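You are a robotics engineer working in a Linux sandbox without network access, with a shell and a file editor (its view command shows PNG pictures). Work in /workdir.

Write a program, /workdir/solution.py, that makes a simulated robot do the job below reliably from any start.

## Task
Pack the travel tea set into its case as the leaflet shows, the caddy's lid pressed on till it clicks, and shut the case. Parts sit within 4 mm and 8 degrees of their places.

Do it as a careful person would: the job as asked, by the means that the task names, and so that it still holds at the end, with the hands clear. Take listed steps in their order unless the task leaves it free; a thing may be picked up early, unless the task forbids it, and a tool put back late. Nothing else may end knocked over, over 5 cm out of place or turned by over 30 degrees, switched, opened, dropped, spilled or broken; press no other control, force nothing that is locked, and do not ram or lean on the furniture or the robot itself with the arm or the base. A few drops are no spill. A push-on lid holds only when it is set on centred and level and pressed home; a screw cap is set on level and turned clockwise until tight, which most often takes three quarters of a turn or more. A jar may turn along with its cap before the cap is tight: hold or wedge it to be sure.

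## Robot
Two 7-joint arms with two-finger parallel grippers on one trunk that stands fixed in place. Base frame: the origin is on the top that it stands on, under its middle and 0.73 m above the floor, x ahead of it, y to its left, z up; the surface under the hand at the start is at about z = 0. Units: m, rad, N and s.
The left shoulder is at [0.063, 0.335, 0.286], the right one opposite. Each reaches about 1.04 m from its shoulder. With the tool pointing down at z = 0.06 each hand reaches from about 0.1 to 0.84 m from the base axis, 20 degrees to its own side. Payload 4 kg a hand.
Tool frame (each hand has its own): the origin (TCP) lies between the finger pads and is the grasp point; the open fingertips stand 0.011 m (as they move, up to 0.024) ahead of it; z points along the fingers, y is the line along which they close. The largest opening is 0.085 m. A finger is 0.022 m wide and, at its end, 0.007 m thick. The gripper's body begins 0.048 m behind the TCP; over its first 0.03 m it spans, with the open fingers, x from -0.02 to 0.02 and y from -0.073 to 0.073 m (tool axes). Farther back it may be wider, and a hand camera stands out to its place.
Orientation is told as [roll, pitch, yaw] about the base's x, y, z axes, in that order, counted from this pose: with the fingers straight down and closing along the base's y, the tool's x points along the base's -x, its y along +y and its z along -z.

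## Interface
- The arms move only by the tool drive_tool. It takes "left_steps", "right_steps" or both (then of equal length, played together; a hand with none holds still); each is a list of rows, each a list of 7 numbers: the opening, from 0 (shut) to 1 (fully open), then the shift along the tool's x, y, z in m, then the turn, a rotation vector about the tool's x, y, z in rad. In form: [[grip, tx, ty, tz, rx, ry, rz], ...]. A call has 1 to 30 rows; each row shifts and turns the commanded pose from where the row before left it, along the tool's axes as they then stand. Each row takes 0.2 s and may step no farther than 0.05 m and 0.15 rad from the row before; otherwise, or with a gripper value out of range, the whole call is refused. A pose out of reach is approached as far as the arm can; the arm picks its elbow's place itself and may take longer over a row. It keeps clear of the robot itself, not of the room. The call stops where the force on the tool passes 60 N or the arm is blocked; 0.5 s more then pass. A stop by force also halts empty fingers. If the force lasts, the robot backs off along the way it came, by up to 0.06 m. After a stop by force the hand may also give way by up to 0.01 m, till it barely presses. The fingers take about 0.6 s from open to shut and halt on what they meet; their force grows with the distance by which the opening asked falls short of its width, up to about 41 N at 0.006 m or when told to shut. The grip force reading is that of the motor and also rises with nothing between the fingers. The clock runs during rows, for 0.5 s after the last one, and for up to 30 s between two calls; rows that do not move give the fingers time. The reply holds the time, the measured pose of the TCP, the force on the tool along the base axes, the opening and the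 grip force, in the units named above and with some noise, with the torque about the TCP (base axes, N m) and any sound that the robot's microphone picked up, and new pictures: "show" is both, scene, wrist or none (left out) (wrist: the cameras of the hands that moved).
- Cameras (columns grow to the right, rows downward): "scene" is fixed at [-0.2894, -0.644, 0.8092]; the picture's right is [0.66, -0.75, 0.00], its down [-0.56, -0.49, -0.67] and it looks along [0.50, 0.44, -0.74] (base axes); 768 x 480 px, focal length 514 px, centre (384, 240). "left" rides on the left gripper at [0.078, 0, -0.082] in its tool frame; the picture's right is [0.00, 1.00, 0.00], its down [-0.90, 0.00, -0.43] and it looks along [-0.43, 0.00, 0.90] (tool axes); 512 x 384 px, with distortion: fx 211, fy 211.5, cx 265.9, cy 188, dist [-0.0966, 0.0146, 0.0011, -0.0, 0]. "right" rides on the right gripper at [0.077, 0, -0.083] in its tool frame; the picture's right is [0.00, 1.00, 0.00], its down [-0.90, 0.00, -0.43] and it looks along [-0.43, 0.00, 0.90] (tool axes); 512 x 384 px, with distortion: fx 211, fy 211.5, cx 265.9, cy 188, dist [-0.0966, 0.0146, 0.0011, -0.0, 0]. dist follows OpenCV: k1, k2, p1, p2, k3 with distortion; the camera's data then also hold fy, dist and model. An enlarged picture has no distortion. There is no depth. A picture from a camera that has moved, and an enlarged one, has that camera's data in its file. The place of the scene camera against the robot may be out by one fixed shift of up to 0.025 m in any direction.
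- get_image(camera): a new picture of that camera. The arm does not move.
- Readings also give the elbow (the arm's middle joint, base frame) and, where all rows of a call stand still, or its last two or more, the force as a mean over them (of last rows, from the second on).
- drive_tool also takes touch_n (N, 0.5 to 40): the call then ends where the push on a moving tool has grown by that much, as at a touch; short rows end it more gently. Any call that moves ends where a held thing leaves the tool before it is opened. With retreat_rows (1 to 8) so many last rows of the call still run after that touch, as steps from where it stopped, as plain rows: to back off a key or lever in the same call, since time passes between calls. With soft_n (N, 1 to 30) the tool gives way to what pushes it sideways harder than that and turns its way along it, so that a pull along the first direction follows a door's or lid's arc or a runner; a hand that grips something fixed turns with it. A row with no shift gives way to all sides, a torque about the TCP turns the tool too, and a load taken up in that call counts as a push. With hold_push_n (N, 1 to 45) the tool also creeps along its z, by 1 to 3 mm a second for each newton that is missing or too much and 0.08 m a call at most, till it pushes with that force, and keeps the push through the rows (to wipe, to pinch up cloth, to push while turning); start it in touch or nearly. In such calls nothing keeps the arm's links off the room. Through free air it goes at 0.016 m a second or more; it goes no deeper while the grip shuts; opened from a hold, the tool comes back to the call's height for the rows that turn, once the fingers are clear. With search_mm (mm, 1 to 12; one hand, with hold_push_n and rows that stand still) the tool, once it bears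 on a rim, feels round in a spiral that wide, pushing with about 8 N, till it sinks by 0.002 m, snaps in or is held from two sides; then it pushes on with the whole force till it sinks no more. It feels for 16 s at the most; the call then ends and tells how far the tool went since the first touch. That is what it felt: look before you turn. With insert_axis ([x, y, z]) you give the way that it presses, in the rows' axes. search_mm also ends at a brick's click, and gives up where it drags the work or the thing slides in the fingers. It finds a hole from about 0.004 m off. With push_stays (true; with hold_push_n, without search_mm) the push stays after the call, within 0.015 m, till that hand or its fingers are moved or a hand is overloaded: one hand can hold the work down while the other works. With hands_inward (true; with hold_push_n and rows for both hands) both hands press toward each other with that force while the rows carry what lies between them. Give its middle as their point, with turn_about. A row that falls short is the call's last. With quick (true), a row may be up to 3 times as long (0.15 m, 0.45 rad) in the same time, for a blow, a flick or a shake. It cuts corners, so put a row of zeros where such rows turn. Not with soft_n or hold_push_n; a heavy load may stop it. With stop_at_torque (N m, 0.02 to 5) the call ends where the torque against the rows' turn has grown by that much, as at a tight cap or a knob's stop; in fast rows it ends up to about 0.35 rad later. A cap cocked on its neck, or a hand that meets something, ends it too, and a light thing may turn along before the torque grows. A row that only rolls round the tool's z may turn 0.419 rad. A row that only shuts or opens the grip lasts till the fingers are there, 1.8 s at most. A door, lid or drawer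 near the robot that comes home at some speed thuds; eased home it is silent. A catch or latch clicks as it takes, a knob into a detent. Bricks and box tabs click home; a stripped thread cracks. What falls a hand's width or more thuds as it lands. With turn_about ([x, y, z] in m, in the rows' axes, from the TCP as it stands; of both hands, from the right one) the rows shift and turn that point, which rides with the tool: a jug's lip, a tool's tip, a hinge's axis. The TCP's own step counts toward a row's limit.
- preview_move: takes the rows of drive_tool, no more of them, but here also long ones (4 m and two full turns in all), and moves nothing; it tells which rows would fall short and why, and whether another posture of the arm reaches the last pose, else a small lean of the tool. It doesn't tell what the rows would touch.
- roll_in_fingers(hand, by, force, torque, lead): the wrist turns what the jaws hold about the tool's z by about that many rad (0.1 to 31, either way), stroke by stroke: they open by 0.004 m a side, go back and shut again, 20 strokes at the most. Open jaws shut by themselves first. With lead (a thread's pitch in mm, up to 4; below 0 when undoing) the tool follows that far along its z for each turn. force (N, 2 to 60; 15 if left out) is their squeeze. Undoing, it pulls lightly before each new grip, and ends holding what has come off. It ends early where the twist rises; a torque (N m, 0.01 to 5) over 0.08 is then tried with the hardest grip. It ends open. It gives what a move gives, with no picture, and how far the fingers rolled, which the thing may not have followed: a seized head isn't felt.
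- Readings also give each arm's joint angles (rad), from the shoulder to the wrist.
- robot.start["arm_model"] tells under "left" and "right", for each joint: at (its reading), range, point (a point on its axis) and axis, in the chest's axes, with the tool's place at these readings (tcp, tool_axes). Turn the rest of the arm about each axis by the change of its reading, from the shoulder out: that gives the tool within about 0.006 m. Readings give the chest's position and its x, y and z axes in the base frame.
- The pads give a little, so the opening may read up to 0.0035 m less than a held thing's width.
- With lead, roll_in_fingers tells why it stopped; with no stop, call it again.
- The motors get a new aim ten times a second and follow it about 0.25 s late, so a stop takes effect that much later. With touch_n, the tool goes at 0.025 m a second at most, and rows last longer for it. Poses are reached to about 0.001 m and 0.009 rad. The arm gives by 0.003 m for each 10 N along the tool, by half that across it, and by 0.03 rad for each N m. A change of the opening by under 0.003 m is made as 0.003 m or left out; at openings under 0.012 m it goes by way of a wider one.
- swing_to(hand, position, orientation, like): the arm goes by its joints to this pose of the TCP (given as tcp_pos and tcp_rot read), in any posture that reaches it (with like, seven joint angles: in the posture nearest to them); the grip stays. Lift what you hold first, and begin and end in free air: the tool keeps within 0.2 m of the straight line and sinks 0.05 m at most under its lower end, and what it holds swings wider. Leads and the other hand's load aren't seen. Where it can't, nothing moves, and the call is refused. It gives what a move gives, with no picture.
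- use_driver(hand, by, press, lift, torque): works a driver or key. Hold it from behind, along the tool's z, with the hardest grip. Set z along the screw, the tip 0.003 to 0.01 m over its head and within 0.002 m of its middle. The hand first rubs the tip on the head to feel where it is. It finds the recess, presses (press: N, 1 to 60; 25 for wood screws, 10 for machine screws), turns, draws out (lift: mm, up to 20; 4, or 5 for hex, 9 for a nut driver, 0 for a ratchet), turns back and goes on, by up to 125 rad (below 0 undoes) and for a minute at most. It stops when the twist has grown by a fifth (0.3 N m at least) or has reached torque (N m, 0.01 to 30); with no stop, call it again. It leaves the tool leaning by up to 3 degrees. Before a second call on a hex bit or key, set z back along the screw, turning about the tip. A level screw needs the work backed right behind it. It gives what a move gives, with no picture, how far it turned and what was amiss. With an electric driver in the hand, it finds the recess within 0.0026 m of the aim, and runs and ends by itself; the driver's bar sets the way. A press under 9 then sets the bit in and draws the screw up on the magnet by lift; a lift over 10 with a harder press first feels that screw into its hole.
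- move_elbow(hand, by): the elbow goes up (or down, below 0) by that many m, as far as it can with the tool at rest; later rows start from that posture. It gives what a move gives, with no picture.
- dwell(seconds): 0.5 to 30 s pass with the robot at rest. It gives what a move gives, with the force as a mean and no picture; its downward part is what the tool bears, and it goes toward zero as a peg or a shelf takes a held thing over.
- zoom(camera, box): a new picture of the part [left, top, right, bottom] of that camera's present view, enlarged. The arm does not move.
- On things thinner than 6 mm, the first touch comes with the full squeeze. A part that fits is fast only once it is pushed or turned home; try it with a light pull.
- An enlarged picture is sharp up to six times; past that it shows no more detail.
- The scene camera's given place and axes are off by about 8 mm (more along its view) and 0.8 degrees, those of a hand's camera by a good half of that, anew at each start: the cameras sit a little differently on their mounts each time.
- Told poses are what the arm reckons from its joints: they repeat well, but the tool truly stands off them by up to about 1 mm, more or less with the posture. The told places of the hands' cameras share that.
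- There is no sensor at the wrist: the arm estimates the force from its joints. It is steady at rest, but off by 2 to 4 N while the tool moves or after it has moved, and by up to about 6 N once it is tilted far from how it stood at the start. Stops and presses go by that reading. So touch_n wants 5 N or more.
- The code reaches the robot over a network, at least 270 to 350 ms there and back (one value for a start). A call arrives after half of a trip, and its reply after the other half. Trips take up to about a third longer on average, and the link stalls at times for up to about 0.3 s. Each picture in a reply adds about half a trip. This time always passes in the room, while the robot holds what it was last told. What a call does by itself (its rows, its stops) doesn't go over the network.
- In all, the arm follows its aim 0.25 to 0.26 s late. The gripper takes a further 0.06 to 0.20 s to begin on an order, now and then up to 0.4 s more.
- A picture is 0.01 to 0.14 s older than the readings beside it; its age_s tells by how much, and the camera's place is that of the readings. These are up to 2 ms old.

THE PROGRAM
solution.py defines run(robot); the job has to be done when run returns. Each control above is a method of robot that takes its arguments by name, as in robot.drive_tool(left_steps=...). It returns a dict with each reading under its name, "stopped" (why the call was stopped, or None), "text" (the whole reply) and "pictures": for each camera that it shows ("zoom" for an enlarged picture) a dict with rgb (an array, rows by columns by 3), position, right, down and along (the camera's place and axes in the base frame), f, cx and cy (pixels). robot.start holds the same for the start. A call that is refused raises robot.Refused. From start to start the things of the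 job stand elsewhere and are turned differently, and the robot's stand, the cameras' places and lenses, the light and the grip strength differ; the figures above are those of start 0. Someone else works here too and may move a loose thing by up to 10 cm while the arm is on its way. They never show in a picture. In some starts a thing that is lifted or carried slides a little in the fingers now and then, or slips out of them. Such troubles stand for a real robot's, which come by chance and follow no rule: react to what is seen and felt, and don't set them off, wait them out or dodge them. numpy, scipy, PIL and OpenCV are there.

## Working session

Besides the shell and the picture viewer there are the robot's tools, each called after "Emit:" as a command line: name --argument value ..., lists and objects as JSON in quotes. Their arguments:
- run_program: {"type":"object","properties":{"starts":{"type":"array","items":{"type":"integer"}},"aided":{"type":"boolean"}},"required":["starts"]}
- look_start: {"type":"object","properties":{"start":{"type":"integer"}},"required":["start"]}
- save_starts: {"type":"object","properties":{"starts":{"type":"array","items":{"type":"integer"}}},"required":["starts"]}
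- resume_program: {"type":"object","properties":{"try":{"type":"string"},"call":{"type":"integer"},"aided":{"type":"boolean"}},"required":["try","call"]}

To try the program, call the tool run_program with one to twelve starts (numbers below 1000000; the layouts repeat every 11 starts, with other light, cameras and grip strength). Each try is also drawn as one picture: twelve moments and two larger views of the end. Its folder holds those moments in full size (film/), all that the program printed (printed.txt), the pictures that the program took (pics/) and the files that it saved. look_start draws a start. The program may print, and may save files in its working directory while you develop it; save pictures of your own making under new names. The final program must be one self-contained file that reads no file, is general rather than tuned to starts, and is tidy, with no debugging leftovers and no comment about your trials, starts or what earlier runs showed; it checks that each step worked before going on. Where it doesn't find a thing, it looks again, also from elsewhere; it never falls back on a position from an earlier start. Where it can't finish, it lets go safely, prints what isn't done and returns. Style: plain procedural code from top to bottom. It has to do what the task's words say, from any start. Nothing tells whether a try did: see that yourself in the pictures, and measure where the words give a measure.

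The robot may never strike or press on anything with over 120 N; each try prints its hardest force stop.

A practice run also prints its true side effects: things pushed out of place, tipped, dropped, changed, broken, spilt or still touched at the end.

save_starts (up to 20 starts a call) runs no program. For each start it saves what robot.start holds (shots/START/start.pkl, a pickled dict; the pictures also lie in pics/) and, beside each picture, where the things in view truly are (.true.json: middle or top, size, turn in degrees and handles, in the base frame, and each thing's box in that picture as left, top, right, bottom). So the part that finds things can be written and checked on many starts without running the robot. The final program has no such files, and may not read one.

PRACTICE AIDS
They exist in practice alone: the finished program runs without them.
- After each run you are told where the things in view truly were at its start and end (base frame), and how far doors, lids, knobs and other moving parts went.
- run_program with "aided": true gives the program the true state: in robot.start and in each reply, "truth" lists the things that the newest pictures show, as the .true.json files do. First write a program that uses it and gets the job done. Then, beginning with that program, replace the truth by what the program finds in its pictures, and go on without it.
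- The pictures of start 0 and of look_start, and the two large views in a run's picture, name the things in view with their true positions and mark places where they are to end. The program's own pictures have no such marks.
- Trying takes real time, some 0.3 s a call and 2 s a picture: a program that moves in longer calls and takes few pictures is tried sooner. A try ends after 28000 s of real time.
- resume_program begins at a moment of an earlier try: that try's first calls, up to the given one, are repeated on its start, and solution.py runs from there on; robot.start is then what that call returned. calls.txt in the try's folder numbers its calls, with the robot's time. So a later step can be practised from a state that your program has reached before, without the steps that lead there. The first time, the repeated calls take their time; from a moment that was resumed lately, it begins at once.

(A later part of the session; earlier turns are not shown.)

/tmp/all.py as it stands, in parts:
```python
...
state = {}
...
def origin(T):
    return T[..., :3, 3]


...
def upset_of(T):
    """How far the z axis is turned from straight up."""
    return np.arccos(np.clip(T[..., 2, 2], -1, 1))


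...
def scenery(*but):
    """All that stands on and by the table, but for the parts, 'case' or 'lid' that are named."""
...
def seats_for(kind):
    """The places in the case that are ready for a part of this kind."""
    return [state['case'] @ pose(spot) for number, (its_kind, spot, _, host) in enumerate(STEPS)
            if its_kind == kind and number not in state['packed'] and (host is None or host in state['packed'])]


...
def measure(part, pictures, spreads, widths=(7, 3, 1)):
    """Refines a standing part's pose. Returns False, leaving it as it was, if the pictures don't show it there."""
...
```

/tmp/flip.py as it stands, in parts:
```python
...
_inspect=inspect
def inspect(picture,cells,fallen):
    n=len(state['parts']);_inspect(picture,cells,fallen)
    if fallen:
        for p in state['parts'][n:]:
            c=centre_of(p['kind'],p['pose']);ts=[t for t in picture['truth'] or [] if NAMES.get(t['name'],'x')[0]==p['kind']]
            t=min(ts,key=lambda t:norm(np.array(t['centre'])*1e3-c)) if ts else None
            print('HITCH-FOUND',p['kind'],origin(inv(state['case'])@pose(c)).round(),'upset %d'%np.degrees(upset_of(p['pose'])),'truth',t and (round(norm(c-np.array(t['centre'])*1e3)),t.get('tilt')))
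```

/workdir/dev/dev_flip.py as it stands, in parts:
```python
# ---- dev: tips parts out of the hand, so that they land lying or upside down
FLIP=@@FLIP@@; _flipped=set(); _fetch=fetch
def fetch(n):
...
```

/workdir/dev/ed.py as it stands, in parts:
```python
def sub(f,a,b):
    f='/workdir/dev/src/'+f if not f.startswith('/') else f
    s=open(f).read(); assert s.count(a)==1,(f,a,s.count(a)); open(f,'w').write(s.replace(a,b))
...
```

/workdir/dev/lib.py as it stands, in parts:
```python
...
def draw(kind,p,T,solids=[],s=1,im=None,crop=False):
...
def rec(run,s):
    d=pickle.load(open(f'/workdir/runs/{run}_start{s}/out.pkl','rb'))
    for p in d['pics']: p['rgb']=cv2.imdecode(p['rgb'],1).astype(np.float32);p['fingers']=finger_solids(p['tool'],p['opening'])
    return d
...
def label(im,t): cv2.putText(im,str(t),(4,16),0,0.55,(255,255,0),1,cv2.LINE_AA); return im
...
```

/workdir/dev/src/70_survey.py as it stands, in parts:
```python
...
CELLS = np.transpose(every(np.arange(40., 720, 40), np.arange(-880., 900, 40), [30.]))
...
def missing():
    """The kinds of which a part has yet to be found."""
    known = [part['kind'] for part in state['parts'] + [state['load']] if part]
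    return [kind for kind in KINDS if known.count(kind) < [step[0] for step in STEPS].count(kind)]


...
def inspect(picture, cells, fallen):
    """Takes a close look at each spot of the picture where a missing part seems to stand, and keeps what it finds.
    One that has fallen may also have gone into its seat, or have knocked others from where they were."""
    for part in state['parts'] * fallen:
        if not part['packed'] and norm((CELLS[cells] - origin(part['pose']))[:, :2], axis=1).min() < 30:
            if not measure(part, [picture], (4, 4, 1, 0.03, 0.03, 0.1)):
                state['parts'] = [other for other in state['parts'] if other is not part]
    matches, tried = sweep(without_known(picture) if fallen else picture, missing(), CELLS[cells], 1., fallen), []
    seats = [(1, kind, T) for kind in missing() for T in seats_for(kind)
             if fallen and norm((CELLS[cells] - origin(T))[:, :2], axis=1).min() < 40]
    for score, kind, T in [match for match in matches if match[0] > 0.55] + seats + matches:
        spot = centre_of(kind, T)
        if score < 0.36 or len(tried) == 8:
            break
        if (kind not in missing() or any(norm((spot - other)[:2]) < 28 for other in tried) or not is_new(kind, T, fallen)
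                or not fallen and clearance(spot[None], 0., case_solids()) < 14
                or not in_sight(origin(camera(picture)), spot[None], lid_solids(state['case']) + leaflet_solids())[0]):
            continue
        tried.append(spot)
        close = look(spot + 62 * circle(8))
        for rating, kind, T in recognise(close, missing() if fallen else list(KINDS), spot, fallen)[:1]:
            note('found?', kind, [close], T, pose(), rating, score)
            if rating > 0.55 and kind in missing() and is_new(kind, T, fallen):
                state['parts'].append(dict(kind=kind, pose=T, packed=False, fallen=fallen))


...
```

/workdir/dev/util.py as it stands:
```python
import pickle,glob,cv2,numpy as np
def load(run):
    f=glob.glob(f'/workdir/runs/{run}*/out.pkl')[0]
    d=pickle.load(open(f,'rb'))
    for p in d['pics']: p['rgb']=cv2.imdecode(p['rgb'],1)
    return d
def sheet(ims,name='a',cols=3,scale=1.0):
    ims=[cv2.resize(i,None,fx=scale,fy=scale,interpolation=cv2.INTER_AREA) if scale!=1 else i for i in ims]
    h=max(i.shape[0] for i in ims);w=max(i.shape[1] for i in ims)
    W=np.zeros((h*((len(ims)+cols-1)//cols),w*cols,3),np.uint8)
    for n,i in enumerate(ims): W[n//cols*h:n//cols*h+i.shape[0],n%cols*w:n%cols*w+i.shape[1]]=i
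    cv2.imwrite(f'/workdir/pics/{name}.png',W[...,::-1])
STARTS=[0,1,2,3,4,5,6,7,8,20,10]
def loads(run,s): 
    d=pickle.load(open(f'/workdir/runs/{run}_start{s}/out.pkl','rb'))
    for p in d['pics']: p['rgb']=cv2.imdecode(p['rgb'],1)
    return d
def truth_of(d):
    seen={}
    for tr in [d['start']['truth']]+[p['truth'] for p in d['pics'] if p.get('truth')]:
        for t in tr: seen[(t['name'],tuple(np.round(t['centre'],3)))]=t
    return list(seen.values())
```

Emit:
run_program --starts '[44,46,47,49,45,48]' --aided true

```text
start 44: the program ran to its end; ended at 666 s after 307 calls; force stops 0; side effects: none; picture: runs/025_start44/film.png
truly, at the start (base frame, m): travel tea case middle [0.215, -0.223, 0.015], turned -89.0 degrees; little clay pot middle [0.243, -0.021, 0.026], turned -72.0 degrees; infuser basket middle [0.236, 0.199, 0.024], turned 61.0 degrees; clay pot lid middle [0.224, 0.098, 0.02], turned 51.0 degrees; glass tea pitcher middle [0.317, -0.427, 0.039], turned -33.0 degrees; small tea caddy middle [0.351, -0.539, 0.036], turned 72.0 degrees; small clay cup middle [0.126, 0.178, 0.024], turned 92.0 degrees; small clay cup middle [0.136, 0.087, 0.024], turned 168.0 degrees; small clay cup middle [0.157, -0.458, 0.024], turned -19.0 degrees; small clay cup middle [0.228, -0.43, 0.024], turned -90.0 degrees; bamboo tea scoop middle [0.104, -0.551, 0.013], turned 69.0 degrees; caddy lid middle [0.231, -0.585, 0.016], turned -130.0 degrees; travel tea case lid middle [0.351, -0.222, 0.093], turned to 108.0 degrees (shut 0.0, open 108.0); second tea set board middle [0.233, -0.5, 0.004], turned -90.0 degrees; tea set leaflet middle [0.487, 0.171, 0.133], turned -90.0 degrees
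truly, at the end (base frame, m): travel tea case middle [0.215, -0.223, 0.015], turned -89.0 degrees; little clay pot middle [0.241, -0.152, 0.032], turned -92.0 degrees; infuser basket middle [0.24, -0.151, 0.041], turned 179.0 degrees; clay pot lid middle [0.248, 0.075, 0.021], turned 61.0 degrees; glass tea pitcher middle [0.317, -0.427, 0.039], turned -33.0 degrees; small tea caddy middle [0.351, -0.539, 0.036], turned 72.0 degrees; small clay cup middle [0.126, 0.178, 0.024], turned 92.0 degrees; small clay cup middle [0.136, 0.087, 0.024], turned 168.0 degrees; small clay cup middle [0.157, -0.458, 0.024], turned -19.0 degrees; small clay cup middle [0.228, -0.43, 0.024], turned -90.0 degrees; bamboo tea scoop middle [0.104, -0.551, 0.013], turned 69.0 degrees; caddy lid middle [0.231, -0.585, 0.016], turned -130.0 degrees; second tea set board middle [0.233, -0.5, 0.004], turned -90.0 degrees
truly, parts that move: travel tea case lid turns from 0 (shut) to 108 (open) degrees: 108 at the start, 108 to 108 on the way, 108 at the end
ype 'numpy.bool'

HITCH #303 Traceback (most recent call last):
  File "solution.py", line 2114, in work
    next_move()
    ~~~~~~~~~^^
  File "solution.py", line 2082, in next_move
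    search()
    ~~~~~~^^
  File "solution.py", line 1591, in search
    seen, peak = best_view(hope * unseen, scenery(*state['parts'] * fallen))
                                                   ~~~~~~~~~~~~~~~^~~~~~~~
TypeError: can't multiply sequence by non-int of type 'numpy.bool'

HITCH #303 Traceback (most recent call last):
  File "solution.py", line 2114, in work
    next_move()
    ~~~~~~~~~^^
  File "solution.py", line 2082, in next_move
    search()
    ~~~~~~^^
  File "solution.py", line 1591, in search
    seen, peak = best_view(hope * unseen, scenery(*state['parts'] * fallen))
                                                   ~~~~~~~~~~~~~~~^~~~~~~~
TypeError: can't multiply sequence by non-int of type 'numpy.bool'

HITCH #303 Traceback (most recent call last):
  File "solution.py", line 2114, in work
    next_move()
    ~~~~~~~~~^^
  File "solution.py", line 2082, in next_move
    search()
    ~~~~~~^^
  File "solution.py", line 1591, in search
    seen, peak = best_view(hope * unseen, scenery(*state['parts'] * fallen))
                                                   ~~~~~~~~~~~~~~~^~~~~~~~
TypeError: can't multiply sequence by non-int of type 'numpy.bool'

HITCH #303 Traceback (most recent call last):
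  File "solution.py", line 2114, in work
    next_move()
    ~~~~~~~~~^^
  File "solution.py", line 2082, in next_move
    search()
    ~~~~~~^^
  File "solution.py", line 1591, in search
    seen, peak = best_view(hope * unseen, scenery(*state['parts'] * fallen))
                                                   ~~~~~~~~~~~~~~~^~~~~~~~
TypeError: can't multiply sequence by non-int of type 'numpy.bool'

HITCH #303 Traceback (most recent call last):
  File "solution.py", line 2114, in work
    next_move()
    ~~~~~~~~~^^
  File "solution.py", line 2082, in next_move
    search()
    ~~~~~~^^
  File "solution.py", line 1591, in search
    seen, peak = best_view(hope * unseen, scenery(*state['parts'] * fallen))
                                                   ~~~~~~~~~~~~~~~^~~~~~~~
TypeError: can't multiply sequence by non-int of type 'numpy.bool'

Not done: pack the pot lid, pack the pitcher, pack the caddy, pack the caddy lid, pack the cup, pack the cup, pack the cup, pack the cup, pack the scoop, shut the case
done 2 None False t 665.7 calls 307 pics 88

start 46: the program ran to its end; ended at 609 s after 267 calls; force stops 0; side effects: none; picture: runs/025_start46/film.png
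truly, at the start (base frame, m): travel tea case middle [0.309, -0.123, 0.015], turned -163.0 degrees; little clay pot middle [0.381, 0.195, 0.032], turned -18.0 degrees; infuser basket middle [0.407, 0.301, 0.024], turned -147.0 degrees; clay pot lid middle [0.276, 0.191, 0.02], turned -59.0 degrees; glass tea pitcher middle [0.413, -0.34, 0.039], turned -90.0 degrees; small tea caddy middle [0.4, -0.418, 0.036], turned 175.0 degrees; small clay cup middle [0.291, 0.305, 0.024], turned -124.0 degrees; small clay cup middle [0.233, 0.087, 0.02], turned -19.0 degrees; small clay cup middle [0.245, -0.33, 0.024], turned -90.0 degrees; small clay cup middle [0.334, -0.306, 0.024], turned 15.0 degrees; bamboo tea scoop middle [0.201, -0.425, 0.013], turned -110.0 degrees; caddy lid middle [0.327, -0.492, 0.016], turned 51.0 degrees; travel tea case lid middle [0.349, -0.253, 0.093], turned to 108.0 degrees (shut 0.0, open 108.0); tea set leaflet middle [0.613, 0.278, 0.133], turned -87.0 degrees; first tea set board middle [0.337, 0.211, 0.004], turned -88.0 degrees; second tea set board middle [0.333, -0.4, 0.004], turned -90.0 degrees
truly, at the end (base frame, m): travel tea case middle [0.309, -0.123, 0.015], turned -163.0 degrees; little clay pot middle [0.385, -0.128, 0.032], turned -164.0 degrees; infuser basket middle [0.387, -0.128, 0.041], turned 159.0 degrees; clay pot lid middle [0.387, -0.127, 0.062], turned -47.0 degrees; glass tea pitcher middle [0.413, -0.34, 0.039], turned -90.0 degrees; small tea caddy middle [0.4, -0.418, 0.036], turned 175.0 degrees; small clay cup middle [0.291, 0.305, 0.024], turned -124.0 degrees; small clay cup middle [0.232, 0.087, 0.02], turned -18.0 degrees; small clay cup middle [0.245, -0.33, 0.024], turned -90.0 degrees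; small clay cup middle [0.334, -0.306, 0.024], turned 15.0 degrees; bamboo tea scoop middle [0.201, -0.425, 0.013], turned -110.0 degrees; caddy lid middle [0.327, -0.492, 0.016], turned 51.0 degrees
truly, parts that move: travel tea case lid turns from 0 (shut) to 108 (open) degrees: 108 at the start, 108 to 108 on the way, 108 at the end
HITCH-DROP pot [487. 154. 121.]
HITCH-FOUND pot [-279. -289.   30.] upset 74 truth (2, 74)
HITCH-DROP infuser [356.  55. 119.]
HITCH-FOUND infuser [ -30. -216.   22.] upset 163 truth (1, 163)
HITCH-DROP pot lid [255. 145. 178.]
HITCH-FOUND pot lid [  11. -295.   15.] upset 112 truth (5, 113)
done 3 None True t 609.1 calls 267 pics 84

start 47: the program ran to its end; ended at 916 s after 368 calls; force stops 0; side effects: none; picture: runs/025_start47/film.png
truly, at the start (base frame, m): travel tea case middle [0.263, -0.236, 0.015], turned -88.0 degrees; little clay pot middle [0.169, 0.093, 0.032], turned -175.0 degrees; infuser basket middle [0.363, 0.227, 0.02], turned -169.0 degrees; clay pot lid middle [0.281, -0.037, 0.012], turned 166.0 degrees; glass tea pitcher middle [0.195, -0.41, 0.039], turned 88.0 degrees; small tea caddy middle [0.394, -0.531, 0.036], turned -101.0 degrees; small clay cup middle [0.257, 0.213, 0.024], turned 152.0 degrees; small clay cup middle [0.375, -0.037, 0.016], turned -157.0 degrees; small clay cup middle [0.28, -0.469, 0.024], turned -56.0 degrees; bamboo tea scoop middle [0.287, -0.614, 0.014], turned 96.0 degrees; tea set leaflet middle [0.551, 0.041, 0.133], turned -87.0 degrees; travel tea case lid middle [0.398, -0.232, 0.093], turned to 108.0 degrees (shut 0.0, open 108.0); second tea set board middle [0.283, -0.5, 0.004], turned -90.0 degrees; first tea set board middle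 [0.283, 0.11, 0.004], turned -90.0 degrees
truly, at the end (base frame, m): travel tea case middle [0.263, -0.236, 0.015], turned -88.0 degrees; little clay pot middle [0.287, -0.165, 0.032], turned -88.0 degrees; infuser basket middle [0.286, -0.164, 0.041], turned -144.0 degrees; clay pot lid middle [0.217, -0.148, 0.021], turned -136.0 degrees; glass tea pitcher middle [0.195, -0.41, 0.039], turned 88.0 degrees; small tea caddy middle [0.394, -0.531, 0.036], turned -101.0 degrees; small clay cup middle [0.257, 0.213, 0.024], turned 152.0 degrees; small clay cup middle [0.375, -0.037, 0.016], turned -157.0 degrees; small clay cup middle [0.195, -0.489, 0.024], turned 138.0 degrees; small clay cup middle [0.28, -0.469, 0.024], turned -56.0 degrees; bamboo tea scoop middle [0.287, -0.614, 0.014], turned 96.0 degrees; caddy lid middle [0.155, -0.578, 0.014], turned 126.0 degrees; second tea set board middle [0.283, -0.5, 0.004], turned -90.0 degrees
truly, parts that move: travel tea case lid turns from 0 (shut) to 108 (open) degrees: 108 at the start, 108 to 108 on the way, 108 at the end
HITCH-DROP pot [212. -34. 165.]
HITCH-FOUND pot [-156.  -29.   31.] upset 90 truth (4, 90)
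HITCH-DROP infuser [400. 173. 134.]
HITCH-FOUND infuser [-406.  178.   16.] upset 0 truth (1, 0)
HITCH-DROP pot lid [ 233. -175.  128.]
HITCH-FOUND pot lid [-89. -43.  21.] upset 137 truth (1, 137)
HITCH #244 there is no way to take the pot lid
HITCH #334 not found: pot lid
HITCH-FOUND pot lid [-89. -43.  21.] upset 136 truth (1, 137)
HITCH #340 there is no way to take the pot lid
HITCH-FOUND pot lid [-89. -44.  21.] upset 134 truth (1, 137)
HITCH #344 there is no way to take the pot lid
HITCH-FOUND pot lid [-89. -43.  20.] upset 136 truth (1, 137)
HITCH #347 there is no way to take the pot lid
HITCH-FOUND pot lid [-89. -43.  22.] upset 137 truth (2, 137)
HITCH #350 there is no way to take the pot lid
HITCH-FOUND pot lid [-89. -42.  22.] upset 137 truth (2, 137)
HITCH #353 there is no way to take the pot lid
HITCH-FOUND pot lid [-89. -42.  22.] upset 137 truth (2, 137)
HITCH #356 there is no way to take the pot lid
HITCH-FOUND pot lid [-89. -43.  21.] upset 136 truth (1, 137)
HITCH #360 there is no way to take the pot lid
HITCH-FOUND pot lid [-89. -43.  21.] upset 137 truth (1, 137)
HITCH #363 there is no way to take the pot lid
Not done: pack the pot lid, pack the pitcher, pack the caddy, pack the caddy lid, pack the cup, pack the cup, pack the cup, pack the cup, pack the scoop, shut the case
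done 2 None False t 915.8 calls 368 pics 146

start 49: the program ran to its end; ended at 410 s after 175 calls; force stops 0; side effects: none; picture: runs/025_start49/film.png
truly, at the start (base frame, m): travel tea case middle [0.253, -0.17, 0.015], turned -179.0 degrees; little clay pot middle [0.214, 0.024, 0.032], turned -71.0 degrees; infuser basket middle [0.332, 0.197, 0.024], turned 136.0 degrees; clay pot lid middle [0.316, -0.037, 0.012], turned -36.0 degrees; glass tea pitcher middle [0.313, -0.44, 0.039], turned -90.0 degrees; small tea caddy middle [0.365, -0.53, 0.033], turned 167.0 degrees; small clay cup middle [0.158, 0.157, 0.024], turned 93.0 degrees; small clay cup middle [0.111, -0.017, 0.016], turned 124.0 degrees; small clay cup middle [0.145, -0.43, 0.024], turned -90.0 degrees; small clay cup middle [0.228, -0.43, 0.024], turned -90.0 degrees; bamboo tea scoop middle [0.213, -0.518, 0.016], turned 15.0 degrees; caddy lid middle [0.286, -0.604, 0.016], turned 34.0 degrees; tea set leaflet middle [0.491, 0.097, 0.133], turned -92.0 degrees; travel tea case lid middle [0.256, -0.305, 0.093], turned to 108.0 degrees (shut 0.0, open 108.0); first tea set board middle [0.233, 0.11, 0.004], turned -90.0 degrees; second tea set board middle [0.233, -0.5, 0.004], turned -90.0 degrees
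truly, at the end (base frame, m): travel tea case middle [0.253, -0.17, 0.015], turned -179.0 degrees; little clay pot middle [0.325, -0.195, 0.032], turned -179.0 degrees; infuser basket middle [0.223, 0.021, 0.024], turned -158.0 degrees; clay pot lid middle [0.291, -0.024, 0.012], turned -51.0 degrees; glass tea pitcher middle [0.313, -0.44, 0.039], turned -90.0 degrees; small tea caddy middle [0.365, -0.53, 0.033], turned 167.0 degrees; small clay cup middle [0.158, 0.157, 0.024], turned 93.0 degrees; small clay cup middle [0.111, -0.017, 0.016], turned 124.0 degrees; small clay cup middle [0.145, -0.43, 0.024], turned -90.0 degrees; small clay cup middle [0.228, -0.43, 0.024], turned -90.0 degrees; bamboo tea scoop middle [0.213, -0.518, 0.016], turned 15.0 degrees; caddy lid middle [0.286, -0.604, 0.016], turned 34.0 degrees; second tea set board middle [0.233, -0.5, 0.004], turned -90.0 degrees; travel tea case lid middle [0.256, -0.306, 0.093], turned to 108.0 degrees (shut 0.0, open 108.0)
truly, parts that move: travel tea case lid turns from 0 (shut) to 108 (open) degrees: 108 at the start, 108 to 108 on the way, 108 at the end
HITCH #173 Traceback (most recent call last):
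  File "solution.py", line 2114, in work
    next_move()
    ~~~~~~~~~^^
  File "solution.py", line 2082, in next_move
    search()
    ~~~~~~^^
  File "solution.py", line 1591, in search
    seen, peak = best_view(hope * unseen, scenery(*state['parts'] * fallen))
                                                   ~~~~~~~~~~~~~~~^~~~~~~~
TypeError: can't multiply sequence by non-int of type 'numpy.bool'

HITCH #173 Traceback (most recent call last):
  File "solution.py", line 2114, in work
    next_move()
    ~~~~~~~~~^^
  File "solution.py", line 2082, in next_move
    search()
    ~~~~~~^^
  File "solution.py", line 1591, in search
    seen, peak = best_view(hope * unseen, scenery(*state['parts'] * fallen))
                                                   ~~~~~~~~~~~~~~~^~~~~~~~
TypeError: can't multiply sequence by non-int of type 'numpy.bool'

HITCH #173 Traceback (most recent call last):
  File "solution.py", line 2114, in work
    next_move()
    ~~~~~~~~~^^
  File "solution.py", line 2082, in next_move
    search()
    ~~~~~~^^
  File "solution.py", line 1591, in search
    seen, peak = best_view(hope * unseen, scenery(*state['parts'] * fallen))
                                                   ~~~~~~~~~~~~~~~^~~~~~~~
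TypeError: can't multiply sequence by non-int of type 'numpy.bool'

HITCH #173 Traceback (most recent call last):
  File "solution.py", line 2114, in work
    next_move()
    ~~~~~~~~~^^
  File "solution.py", line 2082, in next_move
    search()
    ~~~~~~^^
  File "solution.py", line 1591, in search
    seen, peak = best_view(hope * unseen, scenery(*state['parts'] * fallen))
                                                   ~~~~~~~~~~~~~~~^~~~~~~~
TypeError: can't multiply sequence by non-int of type 'numpy.bool'

HITCH #173 Traceback (most recent call last):
  File "solution.py", line 2114, in work
    next_move()
    ~~~~~~~~~^^
  File "solution.py", line 2082, in next_move
    search()
    ~~~~~~^^
  File "solution.py", line 1591, in search
    seen, peak = best_view(hope * unseen, scenery(*state['parts'] * fallen))
                                                   ~~~~~~~~~~~~~~~^~~~~~~~
TypeError: can't multiply sequence by non-int of type 'numpy.bool'

Not done: pack the infuser, pack the pot lid, pack the pitcher, pack the caddy, pack the caddy lid, pack the cup, pack the cup, pack the cup, pack the cup, pack the scoop, shut the case
done 1 None False t 409.8 calls 175 pics 66

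start 45: the program ran to its end; ended at 514 s after 235 calls; force stops 0; side effects: none; picture: runs/025_start45/film.png
truly, at the start (base frame, m): travel tea case middle [0.236, -0.112, 0.015], turned 177.0 degrees; little clay pot middle [0.378, 0.175, 0.032], turned -54.0 degrees; infuser basket middle [0.388, 0.349, 0.024], turned 136.0 degrees; clay pot lid middle [0.285, 0.128, 0.012], turned -72.0 degrees; glass tea pitcher middle [0.363, -0.29, 0.039], turned -90.0 degrees; small tea caddy middle [0.181, -0.351, 0.036], turned 154.0 degrees; small clay cup middle [0.219, 0.354, 0.024], turned -155.0 degrees; small clay cup middle [0.177, 0.114, 0.016], turned -15.0 degrees; bamboo tea scoop middle [0.231, -0.442, 0.016], turned -9.0 degrees; caddy lid middle [0.364, -0.419, 0.016], turned -89.0 degrees; tea set leaflet middle [0.557, 0.262, 0.133], turned -87.0 degrees; first tea set board middle [0.283, 0.26, 0.004], turned -90.0 degrees; travel tea case lid middle [0.23, -0.248, 0.093], turned to 108.0 degrees (shut 0.0, open 108.0); second tea set board middle [0.283, -0.35, 0.004], turned -90.0 degrees
truly, at the end (base frame, m): travel tea case middle [0.236, -0.112, 0.015], turned 177.0 degrees; little clay pot middle [0.306, -0.141, 0.032], turned 178.0 degrees; infuser basket middle [0.307, -0.141, 0.041], turned -61.0 degrees; clay pot lid middle [0.307, -0.14, 0.062], turned -66.0 degrees; glass tea pitcher middle [0.363, -0.29, 0.039], turned -90.0 degrees; small tea caddy middle [0.181, -0.351, 0.036], turned 154.0 degrees; small clay cup middle [0.219, 0.354, 0.024], turned -155.0 degrees; small clay cup middle [0.177, 0.114, 0.016], turned -15.0 degrees; small clay cup middle [0.195, -0.28, 0.024], turned -90.0 degrees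; small clay cup middle [0.278, -0.28, 0.024], turned -90.0 degrees; bamboo tea scoop middle [0.231, -0.442, 0.016], turned -9.0 degrees; caddy lid middle [0.364, -0.419, 0.016], turned -89.0 degrees
truly, parts that move: travel tea case lid turns from 0 (shut) to 108 (open) degrees: 108 at the start, 108 to 108 on the way, 108 at the end
HITCH #115 the pot is not where it was
HITCH-DROP pot [291. 203. 116.]
HITCH-FOUND pot [-170. -310.   29.] upset 15 truth (3, 15)
HITCH-DROP infuser [293. 105.  94.]
HITCH-FOUND infuser [  -1. -235.   17.] upset 0 truth (1, 0)
HITCH-DROP pot lid [287. 117.  79.]
HITCH-FOUND pot lid [ -42. -240.   14.] upset 1 truth (2, 0)
done 3 None True t 513.5 calls 235 pics 87

start 48: the program ran to its end; ended at 449 s after 211 calls; force stops 0; side effects: none; picture: runs/025_start48/film.png
truly, at the start (base frame, m): travel tea case middle [0.291, -0.235, 0.015], turned -87.0 degrees; little clay pot middle [0.423, 0.125, 0.032], turned -104.0 degrees; infuser basket middle [0.46, 0.217, 0.024], turned -3.0 degrees; clay pot lid middle [0.248, 0.014, 0.02], turned -148.0 degrees; glass tea pitcher middle [0.428, -0.417, 0.039], turned 162.0 degrees; small tea caddy middle [0.397, -0.619, 0.033], turned 103.0 degrees; small clay cup middle [0.246, 0.142, 0.024], turned 144.0 degrees; small clay cup middle [0.341, -0.036, 0.016], turned -83.0 degrees; small clay cup middle [0.245, -0.43, 0.024], turned -90.0 degrees; small clay cup middle [0.314, -0.449, 0.024], turned 176.0 degrees; bamboo tea scoop middle [0.214, -0.596, 0.016], turned -71.0 degrees; caddy lid middle [0.289, -0.574, 0.016], turned 92.0 degrees; second tea set board middle [0.333, -0.5, 0.004], turned -90.0 degrees; travel tea case lid middle [0.426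, -0.228, 0.093], turned to 108.0 degrees (shut 0.0, open 108.0); first tea set board middle [0.352, 0.114, 0.004], turned -88.0 degrees; tea set leaflet middle [0.605, 0.176, 0.133], turned -87.0 degrees
truly, at the end (base frame, m): travel tea case middle [0.291, -0.235, 0.015], turned -87.0 degrees; little clay pot middle [0.314, -0.164, 0.032], turned -86.0 degrees; infuser basket middle [0.313, -0.163, 0.041], turned 85.0 degrees; clay pot lid middle [0.313, -0.163, 0.062], turned 165.0 degrees; glass tea pitcher middle [0.428, -0.417, 0.039], turned 162.0 degrees; small tea caddy middle [0.397, -0.619, 0.033], turned 103.0 degrees; small clay cup middle [0.246, 0.142, 0.024], turned 144.0 degrees; small clay cup middle [0.353, -0.077, 0.016], turned -96.0 degrees; small clay cup middle [0.245, -0.43, 0.024], turned -90.0 degrees; small clay cup middle [0.314, -0.449, 0.024], turned 176.0 degrees; bamboo tea scoop middle [0.214, -0.596, 0.016], turned -71.0 degrees; caddy lid middle [0.289, -0.574, 0.016], turned 92.0 degrees; second tea set board middle [0.333, -0.5, 0.004], turned -90.0 degrees
truly, parts that move: travel tea case lid turns from 0 (shut) to 108 (open) degrees: 108 at the start, 108 to 108 on the way, 108 at the end
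HITCH-DROP pot [322.   2. 108.]
HITCH-FOUND pot [-219.   75.   26.] upset 11 truth (2, 12)
HITCH-DROP infuser [382. -48. 122.]
HITCH-FOUND infuser [-152.  157.   15.] upset 0 truth (1, 0)
HITCH-DROP pot lid [245.  26.  85.]
HITCH-FOUND pot lid [-262.  -30.   20.] upset 0 truth (1, 0)
done 3 None True t 448.5 calls 211 pics 72
```

```bash
cd /workdir/dev; cat > e1.py <<'E'
from ed import *
sub('70_survey.py',"scenery(*state['parts'] * fallen))","scenery(*state['parts']) if fallen else scenery())")
sub('70_survey.py',"""    for part in state['parts'] * fallen:
        if not part['packed'] and norm((CELLS[cells] - origin(part['pose']))[:, :2], axis=1).min() < 30:
            if not measure(part, [picture], (4, 4, 1, 0.03, 0.03, 0.1)):
                state['parts'] = [other for other in state['parts'] if other is not part]
""","""    if fallen:
        state['parts'] = [part for part in state['parts'] if part['packed'] or not among(cells, part['pose'])
                          or measure(part, [picture], (4, 4, 1, 0.03, 0.03, 0.1))]
""")
sub('70_survey.py',"""    seats = [(1, kind, T) for kind in missing() for T in seats_for(kind)
             if fallen and norm((CELLS[cells] - origin(T))[:, :2], axis=1).min() < 40]""","""    seats = [(1, kind, T) for kind in missing() for T in seats_for(kind) if fallen and among(cells, T)]""")
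sub('70_survey.py',"def inspect(",'''def among(cells, T):
    return norm((CELLS[cells] - origin(T))[:, :2], axis=1).min() < 35


def inspect(''')
E
python e1.py; sed 's/@@FLIP@@/(3,4,5,6)/' dev_flip.py > /tmp/flip.py; ./build.sh dev_log.py /tmp/flip.py dev_run2.py
```

```text
2209 lines
```

Emit:
run_program --starts '[44,46,47,49,50]' --aided true

```text
start 44: the program ran to its end; ended at 809 s after 403 calls; force stops 0; side effects: none; picture: runs/026_start44/film.png
truly, at the start (base frame, m): travel tea case middle [0.215, -0.223, 0.015], turned -89.0 degrees; little clay pot middle [0.243, -0.021, 0.026], turned -72.0 degrees; infuser basket middle [0.236, 0.199, 0.024], turned 61.0 degrees; clay pot lid middle [0.224, 0.098, 0.02], turned 51.0 degrees; glass tea pitcher middle [0.317, -0.427, 0.039], turned -33.0 degrees; small tea caddy middle [0.351, -0.539, 0.036], turned 72.0 degrees; small clay cup middle [0.126, 0.178, 0.024], turned 92.0 degrees; small clay cup middle [0.136, 0.087, 0.024], turned 168.0 degrees; small clay cup middle [0.157, -0.458, 0.024], turned -19.0 degrees; small clay cup middle [0.228, -0.43, 0.024], turned -90.0 degrees; bamboo tea scoop middle [0.104, -0.551, 0.013], turned 69.0 degrees; caddy lid middle [0.231, -0.585, 0.016], turned -130.0 degrees; travel tea case lid middle [0.351, -0.222, 0.093], turned to 108.0 degrees (shut 0.0, open 108.0); second tea set board middle [0.233, -0.5, 0.004], turned -90.0 degrees; tea set leaflet middle [0.487, 0.171, 0.133], turned -90.0 degrees
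truly, at the end (base frame, m): travel tea case middle [0.215, -0.223, 0.015], turned -89.0 degrees; little clay pot middle [0.24, -0.152, 0.032], turned -89.0 degrees; infuser basket middle [0.24, -0.152, 0.041], turned 62.0 degrees; clay pot lid middle [0.241, -0.152, 0.062], turned -9.0 degrees; glass tea pitcher middle [0.244, -0.248, 0.039], turned -89.0 degrees; small tea caddy middle [0.245, -0.316, 0.036], turned -90.0 degrees; small clay cup middle [0.126, 0.178, 0.024], turned 92.0 degrees; small clay cup middle [0.172, -0.134, 0.024], turned -62.0 degrees; small clay cup middle [0.149, -0.452, 0.024], turned -20.0 degrees; small clay cup middle [0.22, -0.424, 0.024], turned -90.0 degrees; bamboo tea scoop middle [0.089, -0.544, 0.008], turned 86.0 degrees; caddy lid middle [0.245, -0.316, 0.06], turned -123.0 degrees; second tea set board middle [0.225, -0.494, 0.004], turned -90.0 degrees
truly, parts that move: travel tea case lid turns from 0 (shut) to 108 (open) degrees: 108 at the start, 108 to 108 on the way, 108 at the end
HITCH-DROP pitcher [ 256. -388.  177.]
HITCH-FOUND pitcher [97. 27. 55.] upset 26 truth (2, 26)
HITCH-DROP caddy [ 330. -490.  138.]
HITCH-FOUND caddy [263.  98.  30.] upset 89 truth (2, 90)
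HITCH-DROP caddy lid [ 275. -627.  102.]
HITCH-FOUND caddy lid [522.  29.   6.] upset 3 truth (2, 0)
HITCH #299 there is no way to take the caddy lid
HITCH-FOUND caddy lid [521.  29.   6.] upset 2 truth (2, 0)
HITCH-DROP cup [186.  19. 117.]
HITCH-FOUND cup [-265.  -51.   26.] upset 73 truth (2, 73)
done 7 None True t 808.5 calls 403 pics 114

start 46: the program ran to its end; ended at 1246 s after 591 calls; force stops 0; side effects: none; picture: runs/026_start46/film.png
truly, at the start (base frame, m): travel tea case middle [0.309, -0.123, 0.015], turned -163.0 degrees; little clay pot middle [0.381, 0.195, 0.032], turned -18.0 degrees; infuser basket middle [0.407, 0.301, 0.024], turned -147.0 degrees; clay pot lid middle [0.276, 0.191, 0.02], turned -59.0 degrees; glass tea pitcher middle [0.413, -0.34, 0.039], turned -90.0 degrees; small tea caddy middle [0.4, -0.418, 0.036], turned 175.0 degrees; small clay cup middle [0.291, 0.305, 0.024], turned -124.0 degrees; small clay cup middle [0.233, 0.087, 0.02], turned -19.0 degrees; small clay cup middle [0.245, -0.33, 0.024], turned -90.0 degrees; small clay cup middle [0.334, -0.306, 0.024], turned 15.0 degrees; bamboo tea scoop middle [0.201, -0.425, 0.013], turned -110.0 degrees; caddy lid middle [0.327, -0.492, 0.016], turned 51.0 degrees; travel tea case lid middle [0.349, -0.253, 0.093], turned to 108.0 degrees (shut 0.0, open 108.0); tea set leaflet middle [0.613, 0.278, 0.133], turned -87.0 degrees; first tea set board middle [0.337, 0.211, 0.004], turned -88.0 degrees; second tea set board middle [0.333, -0.4, 0.004], turned -90.0 degrees
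truly, at the end (base frame, m): travel tea case middle [0.309, -0.123, 0.015], turned -163.0 degrees; little clay pot middle [0.385, -0.127, 0.032], turned -163.0 degrees; infuser basket middle [0.385, -0.127, 0.041], turned 127.0 degrees; clay pot lid middle [0.385, -0.127, 0.062], turned -28.0 degrees; small clay cup middle [0.291, 0.305, 0.024], turned -124.0 degrees; small clay cup middle [0.384, -0.057, 0.024], turned 133.0 degrees; small clay cup middle [0.24, -0.326, 0.024], turned -92.0 degrees; small clay cup middle [0.33, -0.303, 0.024], turned 15.0 degrees; bamboo tea scoop middle [0.191, -0.422, 0.008], turned -96.0 degrees
truly, parts that move: travel tea case lid turns from 0 (shut) to 108 (open) degrees: 108 at the start, 108 to 108 on the way, 108 at the end
HITCH-DROP pitcher [ 394. -397.  127.]
HITCH-FOUND pitcher [ 84. 226.  36.] upset 90 truth (3, 90)
HITCH #218 there is no way to take the pitcher
HITCH-FOUND pitcher [-138. -162.   24.] upset 89 truth (1, 90)
HITCH-DROP caddy [ 433. -460.  167.]
HITCH-FOUND caddy [-83. 276.  32.] upset 15 truth (1, 15)
HITCH-DROP caddy lid [ 376. -402.  161.]
HITCH-FOUND caddy lid [ 22. 315.  15.] upset 173 truth (2, 180)
HITCH-DROP cup [308. -40. 132.]
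HITCH-FOUND cup [ 42. -42.  39.] upset 13 truth (1, 14)
done 7 None True t 1246.2 calls 591 pics 140

start 47: the program ran to its end; ended at 863 s after 417 calls; force stops 0; side effects: none; picture: runs/026_start47/film.png
truly, at the start (base frame, m): travel tea case middle [0.263, -0.236, 0.015], turned -88.0 degrees; little clay pot middle [0.169, 0.093, 0.032], turned -175.0 degrees; infuser basket middle [0.363, 0.227, 0.02], turned -169.0 degrees; clay pot lid middle [0.281, -0.037, 0.012], turned 166.0 degrees; glass tea pitcher middle [0.195, -0.41, 0.039], turned 88.0 degrees; small tea caddy middle [0.394, -0.531, 0.036], turned -101.0 degrees; small clay cup middle [0.257, 0.213, 0.024], turned 152.0 degrees; small clay cup middle [0.375, -0.037, 0.016], turned -157.0 degrees; small clay cup middle [0.28, -0.469, 0.024], turned -56.0 degrees; bamboo tea scoop middle [0.287, -0.614, 0.014], turned 96.0 degrees; tea set leaflet middle [0.551, 0.041, 0.133], turned -87.0 degrees; travel tea case lid middle [0.398, -0.232, 0.093], turned to 108.0 degrees (shut 0.0, open 108.0); second tea set board middle [0.283, -0.5, 0.004], turned -90.0 degrees; first tea set board middle [0.283, 0.11, 0.004], turned -90.0 degrees
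truly, at the end (base frame, m): travel tea case middle [0.263, -0.237, 0.015], turned -88.0 degrees; little clay pot middle [0.287, -0.165, 0.032], turned -88.0 degrees; infuser basket middle [0.287, -0.165, 0.041], turned 8.0 degrees; clay pot lid middle [0.287, -0.164, 0.062], turned -178.0 degrees; glass tea pitcher middle [0.291, -0.263, 0.039], turned -84.0 degrees; small tea caddy middle [0.294, -0.331, 0.036], turned 169.0 degrees; small clay cup middle [0.257, 0.212, 0.024], turned 152.0 degrees; small clay cup middle [0.375, -0.037, 0.016], turned -157.0 degrees; small clay cup middle [0.218, -0.148, 0.024], turned -156.0 degrees; small clay cup middle [0.271, -0.47, 0.024], turned -55.0 degrees; bamboo tea scoop middle [0.281, -0.615, 0.014], turned 102.0 degrees; caddy lid middle [0.294, -0.331, 0.06], turned 130.0 degrees; second tea set board middle [0.275, -0.501, 0.004], turned -89.0 degrees
truly, parts that move: travel tea case lid turns from 0 (shut) to 108 (open) degrees: 108 at the start, 108 to 108 on the way, 108 at the end
HITCH-DROP pitcher [ 194. -457.  106.]
HITCH-FOUND pitcher [165. -66.  31.] upset 91 truth (3, 91)
HITCH-DROP caddy [ 396. -445.  122.]
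HITCH-FOUND caddy [204. 106.  29.] upset 89 truth (2, 90)
HITCH-DROP caddy lid [ 117. -523.  138.]
HITCH-FOUND caddy lid [ 288. -177.   10.] upset 179 truth (2, 180)
HITCH-DROP cup [ 233. -350.  112.]
HITCH-FOUND cup [ 67. -38.  42.] upset 16 truth (3, 16)
done 7 None True t 863.0 calls 417 pics 122

start 49: the program ran to its end; ended at 674 s after 300 calls; force stops 0; side effects: none; picture: runs/026_start49/film.png
truly, at the start (base frame, m): travel tea case middle [0.253, -0.17, 0.015], turned -179.0 degrees; little clay pot middle [0.214, 0.024, 0.032], turned -71.0 degrees; infuser basket middle [0.332, 0.197, 0.024], turned 136.0 degrees; clay pot lid middle [0.316, -0.037, 0.012], turned -36.0 degrees; glass tea pitcher middle [0.313, -0.44, 0.039], turned -90.0 degrees; small tea caddy middle [0.365, -0.53, 0.033], turned 167.0 degrees; small clay cup middle [0.158, 0.157, 0.024], turned 93.0 degrees; small clay cup middle [0.111, -0.017, 0.016], turned 124.0 degrees; small clay cup middle [0.145, -0.43, 0.024], turned -90.0 degrees; small clay cup middle [0.228, -0.43, 0.024], turned -90.0 degrees; bamboo tea scoop middle [0.213, -0.518, 0.016], turned 15.0 degrees; caddy lid middle [0.286, -0.604, 0.016], turned 34.0 degrees; tea set leaflet middle [0.491, 0.097, 0.133], turned -92.0 degrees; travel tea case lid middle [0.256, -0.305, 0.093], turned to 108.0 degrees (shut 0.0, open 108.0); first tea set board middle [0.233, 0.11, 0.004], turned -90.0 degrees; second tea set board middle [0.233, -0.5, 0.004], turned -90.0 degrees
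truly, at the end (base frame, m): travel tea case middle [0.253, -0.17, 0.015], turned -179.0 degrees; little clay pot middle [0.324, -0.195, 0.032], turned -179.0 degrees; infuser basket middle [0.325, -0.196, 0.041], turned 106.0 degrees; clay pot lid middle [0.326, -0.196, 0.062], turned -38.0 degrees; small tea caddy middle [0.365, -0.531, 0.033], turned 167.0 degrees; small clay cup middle [0.158, 0.157, 0.024], turned 93.0 degrees; small clay cup middle [0.111, -0.017, 0.016], turned 124.0 degrees; small clay cup middle [0.145, -0.43, 0.024], turned -90.0 degrees; small clay cup middle [0.228, -0.43, 0.024], turned -90.0 degrees; bamboo tea scoop middle [0.213, -0.518, 0.016], turned 15.0 degrees; caddy lid middle [0.286, -0.604, 0.016], turned 34.0 degrees; second tea set board middle [0.233, -0.5, 0.004], turned -90.0 degrees; travel tea case lid middle [0.256, -0.305, 0.093], turned to 108.0 degrees (shut 0.0, open 108.0)
truly, parts that move: travel tea case lid turns from 0 (shut) to 108 (open) degrees: 108 at the start, 108 to 108 on the way, 108 at the end
HITCH-DROP pitcher [ 378. -508.  154.]
HITCH-FOUND pitcher [-59. 293.  34.] upset 89 truth (2, 90)
HITCH #207 the pitcher is not where it was
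HITCH-FOUND pitcher [-109. -203.   33.] upset 97 truth (145, 100)
HITCH #227 the pitcher is not where it was
HITCH-FOUND pitcher [ -79. -346.   31.] upset 92 truth (216, 100)
HITCH #239 the pitcher is not where it was
HITCH-FOUND pitcher [ -52. -595.   37.] upset 86 truth (444, 100)
HITCH #257 the pitcher is not where it was
HITCH-FOUND pitcher [ -76. -643.   37.] upset 100 truth (495, 100)
HITCH #269 the pitcher is not where it was
HITCH-FOUND pitcher [ -59. -717.   32.] upset 91 truth (565, 100)
HITCH #275 the pitcher is not where it was
HITCH-FOUND pitcher [ -19. -703.   42.] upset 91 truth (547, 100)
HITCH #281 the pitcher is not where it was
HITCH-FOUND pitcher [  16. -717.   45.] upset 92 truth (558, 100)
HITCH #287 the pitcher is not where it was
HITCH-FOUND pitcher [  64. -684.   47.] upset 96 truth (526, 100)
HITCH #297 the pitcher is not where it was
Not done: pack the pitcher, pack the caddy, pack the caddy lid, pack the cup, pack the cup, pack the cup, pack the cup, pack the scoop, shut the case
done 3 None False t 673.4 calls 300 pics 120

start 50: the program ran to its end; ended at 1690 s after 759 calls; force stops 0; side effects: none; picture: runs/026_start50/film.png
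truly, at the start (base frame, m): travel tea case middle [0.277, -0.19, 0.015], turned 172.0 degrees; little clay pot middle [0.271, 0.181, 0.032], turned 91.0 degrees; infuser basket middle [0.415, 0.262, 0.02], turned 175.0 degrees; clay pot lid middle [0.281, 0.011, 0.012], turned 114.0 degrees; glass tea pitcher middle [0.363, -0.39, 0.039], turned -90.0 degrees; small tea caddy middle [0.281, -0.465, 0.036], turned 94.0 degrees; small clay cup middle [0.333, 0.277, 0.021], turned -85.0 degrees; small clay cup middle [0.198, 0.086, 0.024], turned 4.0 degrees; small clay cup middle [0.278, -0.38, 0.024], turned -90.0 degrees; bamboo tea scoop middle [0.174, -0.46, 0.016], turned -163.0 degrees; caddy lid middle [0.278, -0.536, 0.016], turned 59.0 degrees; travel tea case lid middle [0.259, -0.324, 0.093], turned to 108.0 degrees (shut 0.0, open 108.0); tea set leaflet middle [0.545, 0.182, 0.133], turned -90.0 degrees; second tea set board middle [0.283, -0.45, 0.004], turned -90.0 degrees; first tea set board middle [0.283, 0.16, 0.004], turned -90.0 degrees
truly, at the end (base frame, m): travel tea case middle [0.276, -0.19, 0.015], turned 172.0 degrees; little clay pot middle [0.342, -0.225, 0.032], turned 174.0 degrees; infuser basket middle [0.342, -0.226, 0.041], turned -101.0 degrees; clay pot lid middle [0.342, -0.226, 0.062], turned 61.0 degrees; glass tea pitcher middle [0.246, -0.214, 0.039], turned 173.0 degrees; small tea caddy middle [0.179, -0.204, 0.036], turned -71.0 degrees; small clay cup middle [0.371, -0.16, 0.024], turned 18.0 degrees; small clay cup middle [0.199, -0.359, 0.024], turned -107.0 degrees; small clay cup middle [0.278, -0.38, 0.024], turned -90.0 degrees; bamboo tea scoop middle [0.174, -0.46, 0.016], turned -163.0 degrees; caddy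 lid middle [0.179, -0.204, 0.06], turned -63.0 degrees; second tea set board middle [0.283, -0.45, 0.004], turned -90.0 degrees; travel tea case lid middle [0.258, -0.324, 0.093], turned to 108.0 degrees (shut 0.0, open 108.0)
truly, parts that move: travel tea case lid turns from 0 (shut) to 108 (open) degrees: 108 at the start, 108 to 108 on the way, 108 at the end
HITCH #103 the pot could not be gripped
HITCH-DROP pitcher [ 346. -478.  157.]
HITCH-FOUND pitcher [-102.  284.   35.] upset 93 truth (3, 90)
HITCH #265 the pitcher is not where it was
HITCH-FOUND pitcher [ 123. -259.   36.] upset 82 truth (151, 90)
HITCH #268 there is no way to take the pitcher
HITCH-FOUND pitcher [ 98. -53.  61.] upset 78 truth (127, 90)
HITCH #282 the pitcher is not where it was
HITCH-FOUND pitcher [ 95. -49.  60.] upset 82 truth (127, 90)
HITCH #302 the pitcher is not where it was
HITCH-FOUND pitcher [ 99. -46.  54.] upset 91 truth (131, 90)
HITCH #323 the pitcher is not where it was
HITCH-FOUND pitcher [ 99. -52.  56.] upset 70 truth (126, 90)
HITCH #348 the pitcher is not where it was
HITCH-FOUND pitcher [  22. -148.   30.] upset 90 truth (4, 90)
HITCH-DROP caddy [ 338. -183.  150.]
HITCH-FOUND caddy [-99. -40.  44.] upset 106 truth (2, 107)
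HITCH-DROP caddy lid [ 220. -556.  110.]
HITCH-FOUND caddy lid [ 97. 388.  10.] upset 179 truth (2, 180)
HITCH #526 a part slipped out of the fingers
HITCH-FOUND caddy lid [-262.    4.    9.] upset 177 truth (2, 180)
HITCH-DROP cup [337.  53. 141.]
HITCH-FOUND cup [ -72. -223.   15.] upset 179 truth (2, 180)
done 7 None True t 1689.5 calls 759 pics 212
```

```bash
cd /workdir/dev; export OMP_NUM_THREADS=1; for s in 49 50; do grep -A60 "HITCH-DROP pitcher" ../runs/026_start$s/log.txt | grep -v "SWUNG\|UNWIND" | awk '!/found\?/ || $(NF-2)>0.5' | cut -c1-130 | head -24; done; cat > t31.py <<'E'
from lib import *
_calls=[0]
ims=[]
for s in (49,50):
  d=rec('026',s);k=0
  for n in d['notes']:
    if n['kind']=='pitcher' and upset_of(n['T'])>0.8 and (n['what']=='again' or n['what']=='found?' and n['score']>0.55) and k<6:
        state.update(pickle.loads(n['state']));k+=1
        i=n['pics'][0];ims.append(label(draw('pitcher',d['pics'][i],n['T'],[],1),f"{s} {i} {n['what']} {n['score']:.2f}"))
sheet(ims,'a',3)
E
python t31.py
```

```text
HITCH-DROP pitcher [ 378. -508.  154.]
VIEW right [ 324. -534.  358.] [ 360. -520.   30.] 78 ['pitcher']
   measure cup #176 pic [61] [-0.4  0.1  0.4] [ 0.3  0.1 -0. ] score 0.62 shown 1.00
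   measure scoop #176 pic [61] [ 0.8  0.1 -0.1] [ 0.  -0.6  0.1] score 0.87 shown 1.00
   measure caddy lid #176 pic [61] [-0.2  0.2  0.2] [-2.  -1.6 -1.4] score 0.88 shown 1.00
   measure caddy #176 pic [61] [-0.6 -0.9 -0. ] [ 0.2 -0.2 -0.4] score 0.69 shown 1.00
   found? pitcher #177 pic [62] [ 350.4 -457.4   34.2] [ 116.    -7.8 -115.8] score 0.79 shown 0.65
HITCH-FOUND pitcher [-59. 293.  34.] upset 89 truth (2, 90)
FETCH pitcher right 28.9 7 96
   again pitcher #180 pic [63] [ 0.4 -0.   0.9] [ 0.4  0.8 -1.5] score 0.71 shown 1.00
   measure pitcher #183 pic [64] [ 0.2 -0.1  0. ] [ 0.   0.  -0.1] score 0.83 shown 1.00
   load pitcher #187 pic [65] [ 0.9  0.  -0.2] [ 0.3 -0.2 -0. ] score 0.84 shown 1.00
ASIDE 10.5 [215.33  25.29  33.61] 90.0 5.73734219665686
   load pitcher #191 pic [66] [2.4 0.4 0.7] [-1.  -2.8 -1.1] score 0.84 shown 0.94
FETCH pitcher left 10.7 44 48
   again pitcher #207 pic [67] [  1.5 -33.6   4.5] [-33.5  -9.   12.4] score 0.35 shown 1.00
HITCH #207 the pitcher is not where it was
VIEW left [260.  74. 419.] [200.  40.  30.] 77 ['pitcher']
   measure cup #209 pic [68] [-1.   0.1  0.2] [ 0.8  1.7 -2.3] score 0.54 shown 1.00
   found? pitcher #210 pic [69] [161.8   5.8  36.4] [88.1 -0.4 -0.2] score 0.55 shown 0.55
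   found? pitcher #214 pic [73] [268.9   5.3  29.5] [88.2 -1.1  0.7] score 0.53 shown 0.44
VIEW left [255. 144. 391.] [240. -80.  30.] 92 ['pitcher']
   found? pitcher #223 pic [81] [373.  -94.3  52.7] [  1.8 -92.4   0.9] score 0.53 shown 0.44
   found? pitcher #224 pic [82] [388.8  35.5  37.5] [ -0.3 -97.6  -2.4] score 0.59 shown 0.43
HITCH-DROP pitcher [ 346. -478.  157.]
VIEW right [ 269. -435.  421.] [ 360. -480.   30.] 74 ['pitcher']
   measure cup #229 pic [74] [ 0.4 -0.6  0.1] [ 0.3 -0.2 -0. ] score 0.66 shown 1.00
   measure caddy lid #229 pic [74] [ 0.2 -1.  -0.2] [-0.3  0.3  0.4] score 0.76 shown 1.00
   measure caddy #229 pic [74] [ 1.9  0.8 -0.3] [ 1.8 -1.6 -0.1] score 0.75 shown 1.00
   measure scoop #229 pic [74] [ 0.2 -0.4 -0. ] [2.9 0.5 0.2] score 0.76 shown 1.00
   found? pitcher #230 pic [75] [ 353.  -458.    37.4] [ 85.5 -37.6  -5.3] score 0.82 shown 0.64
HITCH-FOUND pitcher [-102.  284.   35.] upset 93 truth (3, 90)
FETCH pitcher right 34.1 40 96
   again pitcher #234 pic [76] [-0.9 -0.2 62.3] [168.7  52.9  -2.5] score 0.72 shown 1.00
FETCH pitcher right 30.6 20 88
   again pitcher #238 pic [77] [-2.1 -0.1  0.6] [ 0.1 -0.3 -0.1] score 0.70 shown 1.00
   measure pitcher #241 pic [78] [ 2.3 -0.2 -0.2] [ 0.1  0.2 -0.1] score 0.86 shown 1.00
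   load pitcher #245 pic [79] [-0.7  0.7  0.1] [ 0.7 -0.3 -0.2] score 0.85 shown 1.00
ASIDE 11.3 [240.   -40.    28.72] 90.0 2.076674377379645
   load pitcher #250 pic [80] [ 0.8 -0.   0.4] [-0.3  0.2  0.2] score 0.72 shown 1.00
FETCH pitcher left 11.1 50 40
OFF 3.8091060610172134 0.006770591718192735 [ 0.62  1.32 -0.37  0.68 -0.1   1.91  2.55]
   again pitcher #265 pic [81] [-5.2 -6.7 -0.2] [ -0.8  -0.2 -48.9] score 0.45 shown 1.00
HITCH #265 the pitcher is not where it was
VIEW left [240.   5. 382.] [240. -40.  30.] 86 ['pitcher']
   measure cup #267 pic [82] [-0.1 -0.6  0.4] [ 0.5 -0.3 -0. ] score 0.62 shown 1.00
   found? pitcher #268 pic [83] [187.7  52.4  30.5] [-82.1   0.3  -0.4] score 0.64 shown 0.46
HITCH-FOUND pitcher [ 123. -259.   36.] upset 82 truth (151, 90)
```

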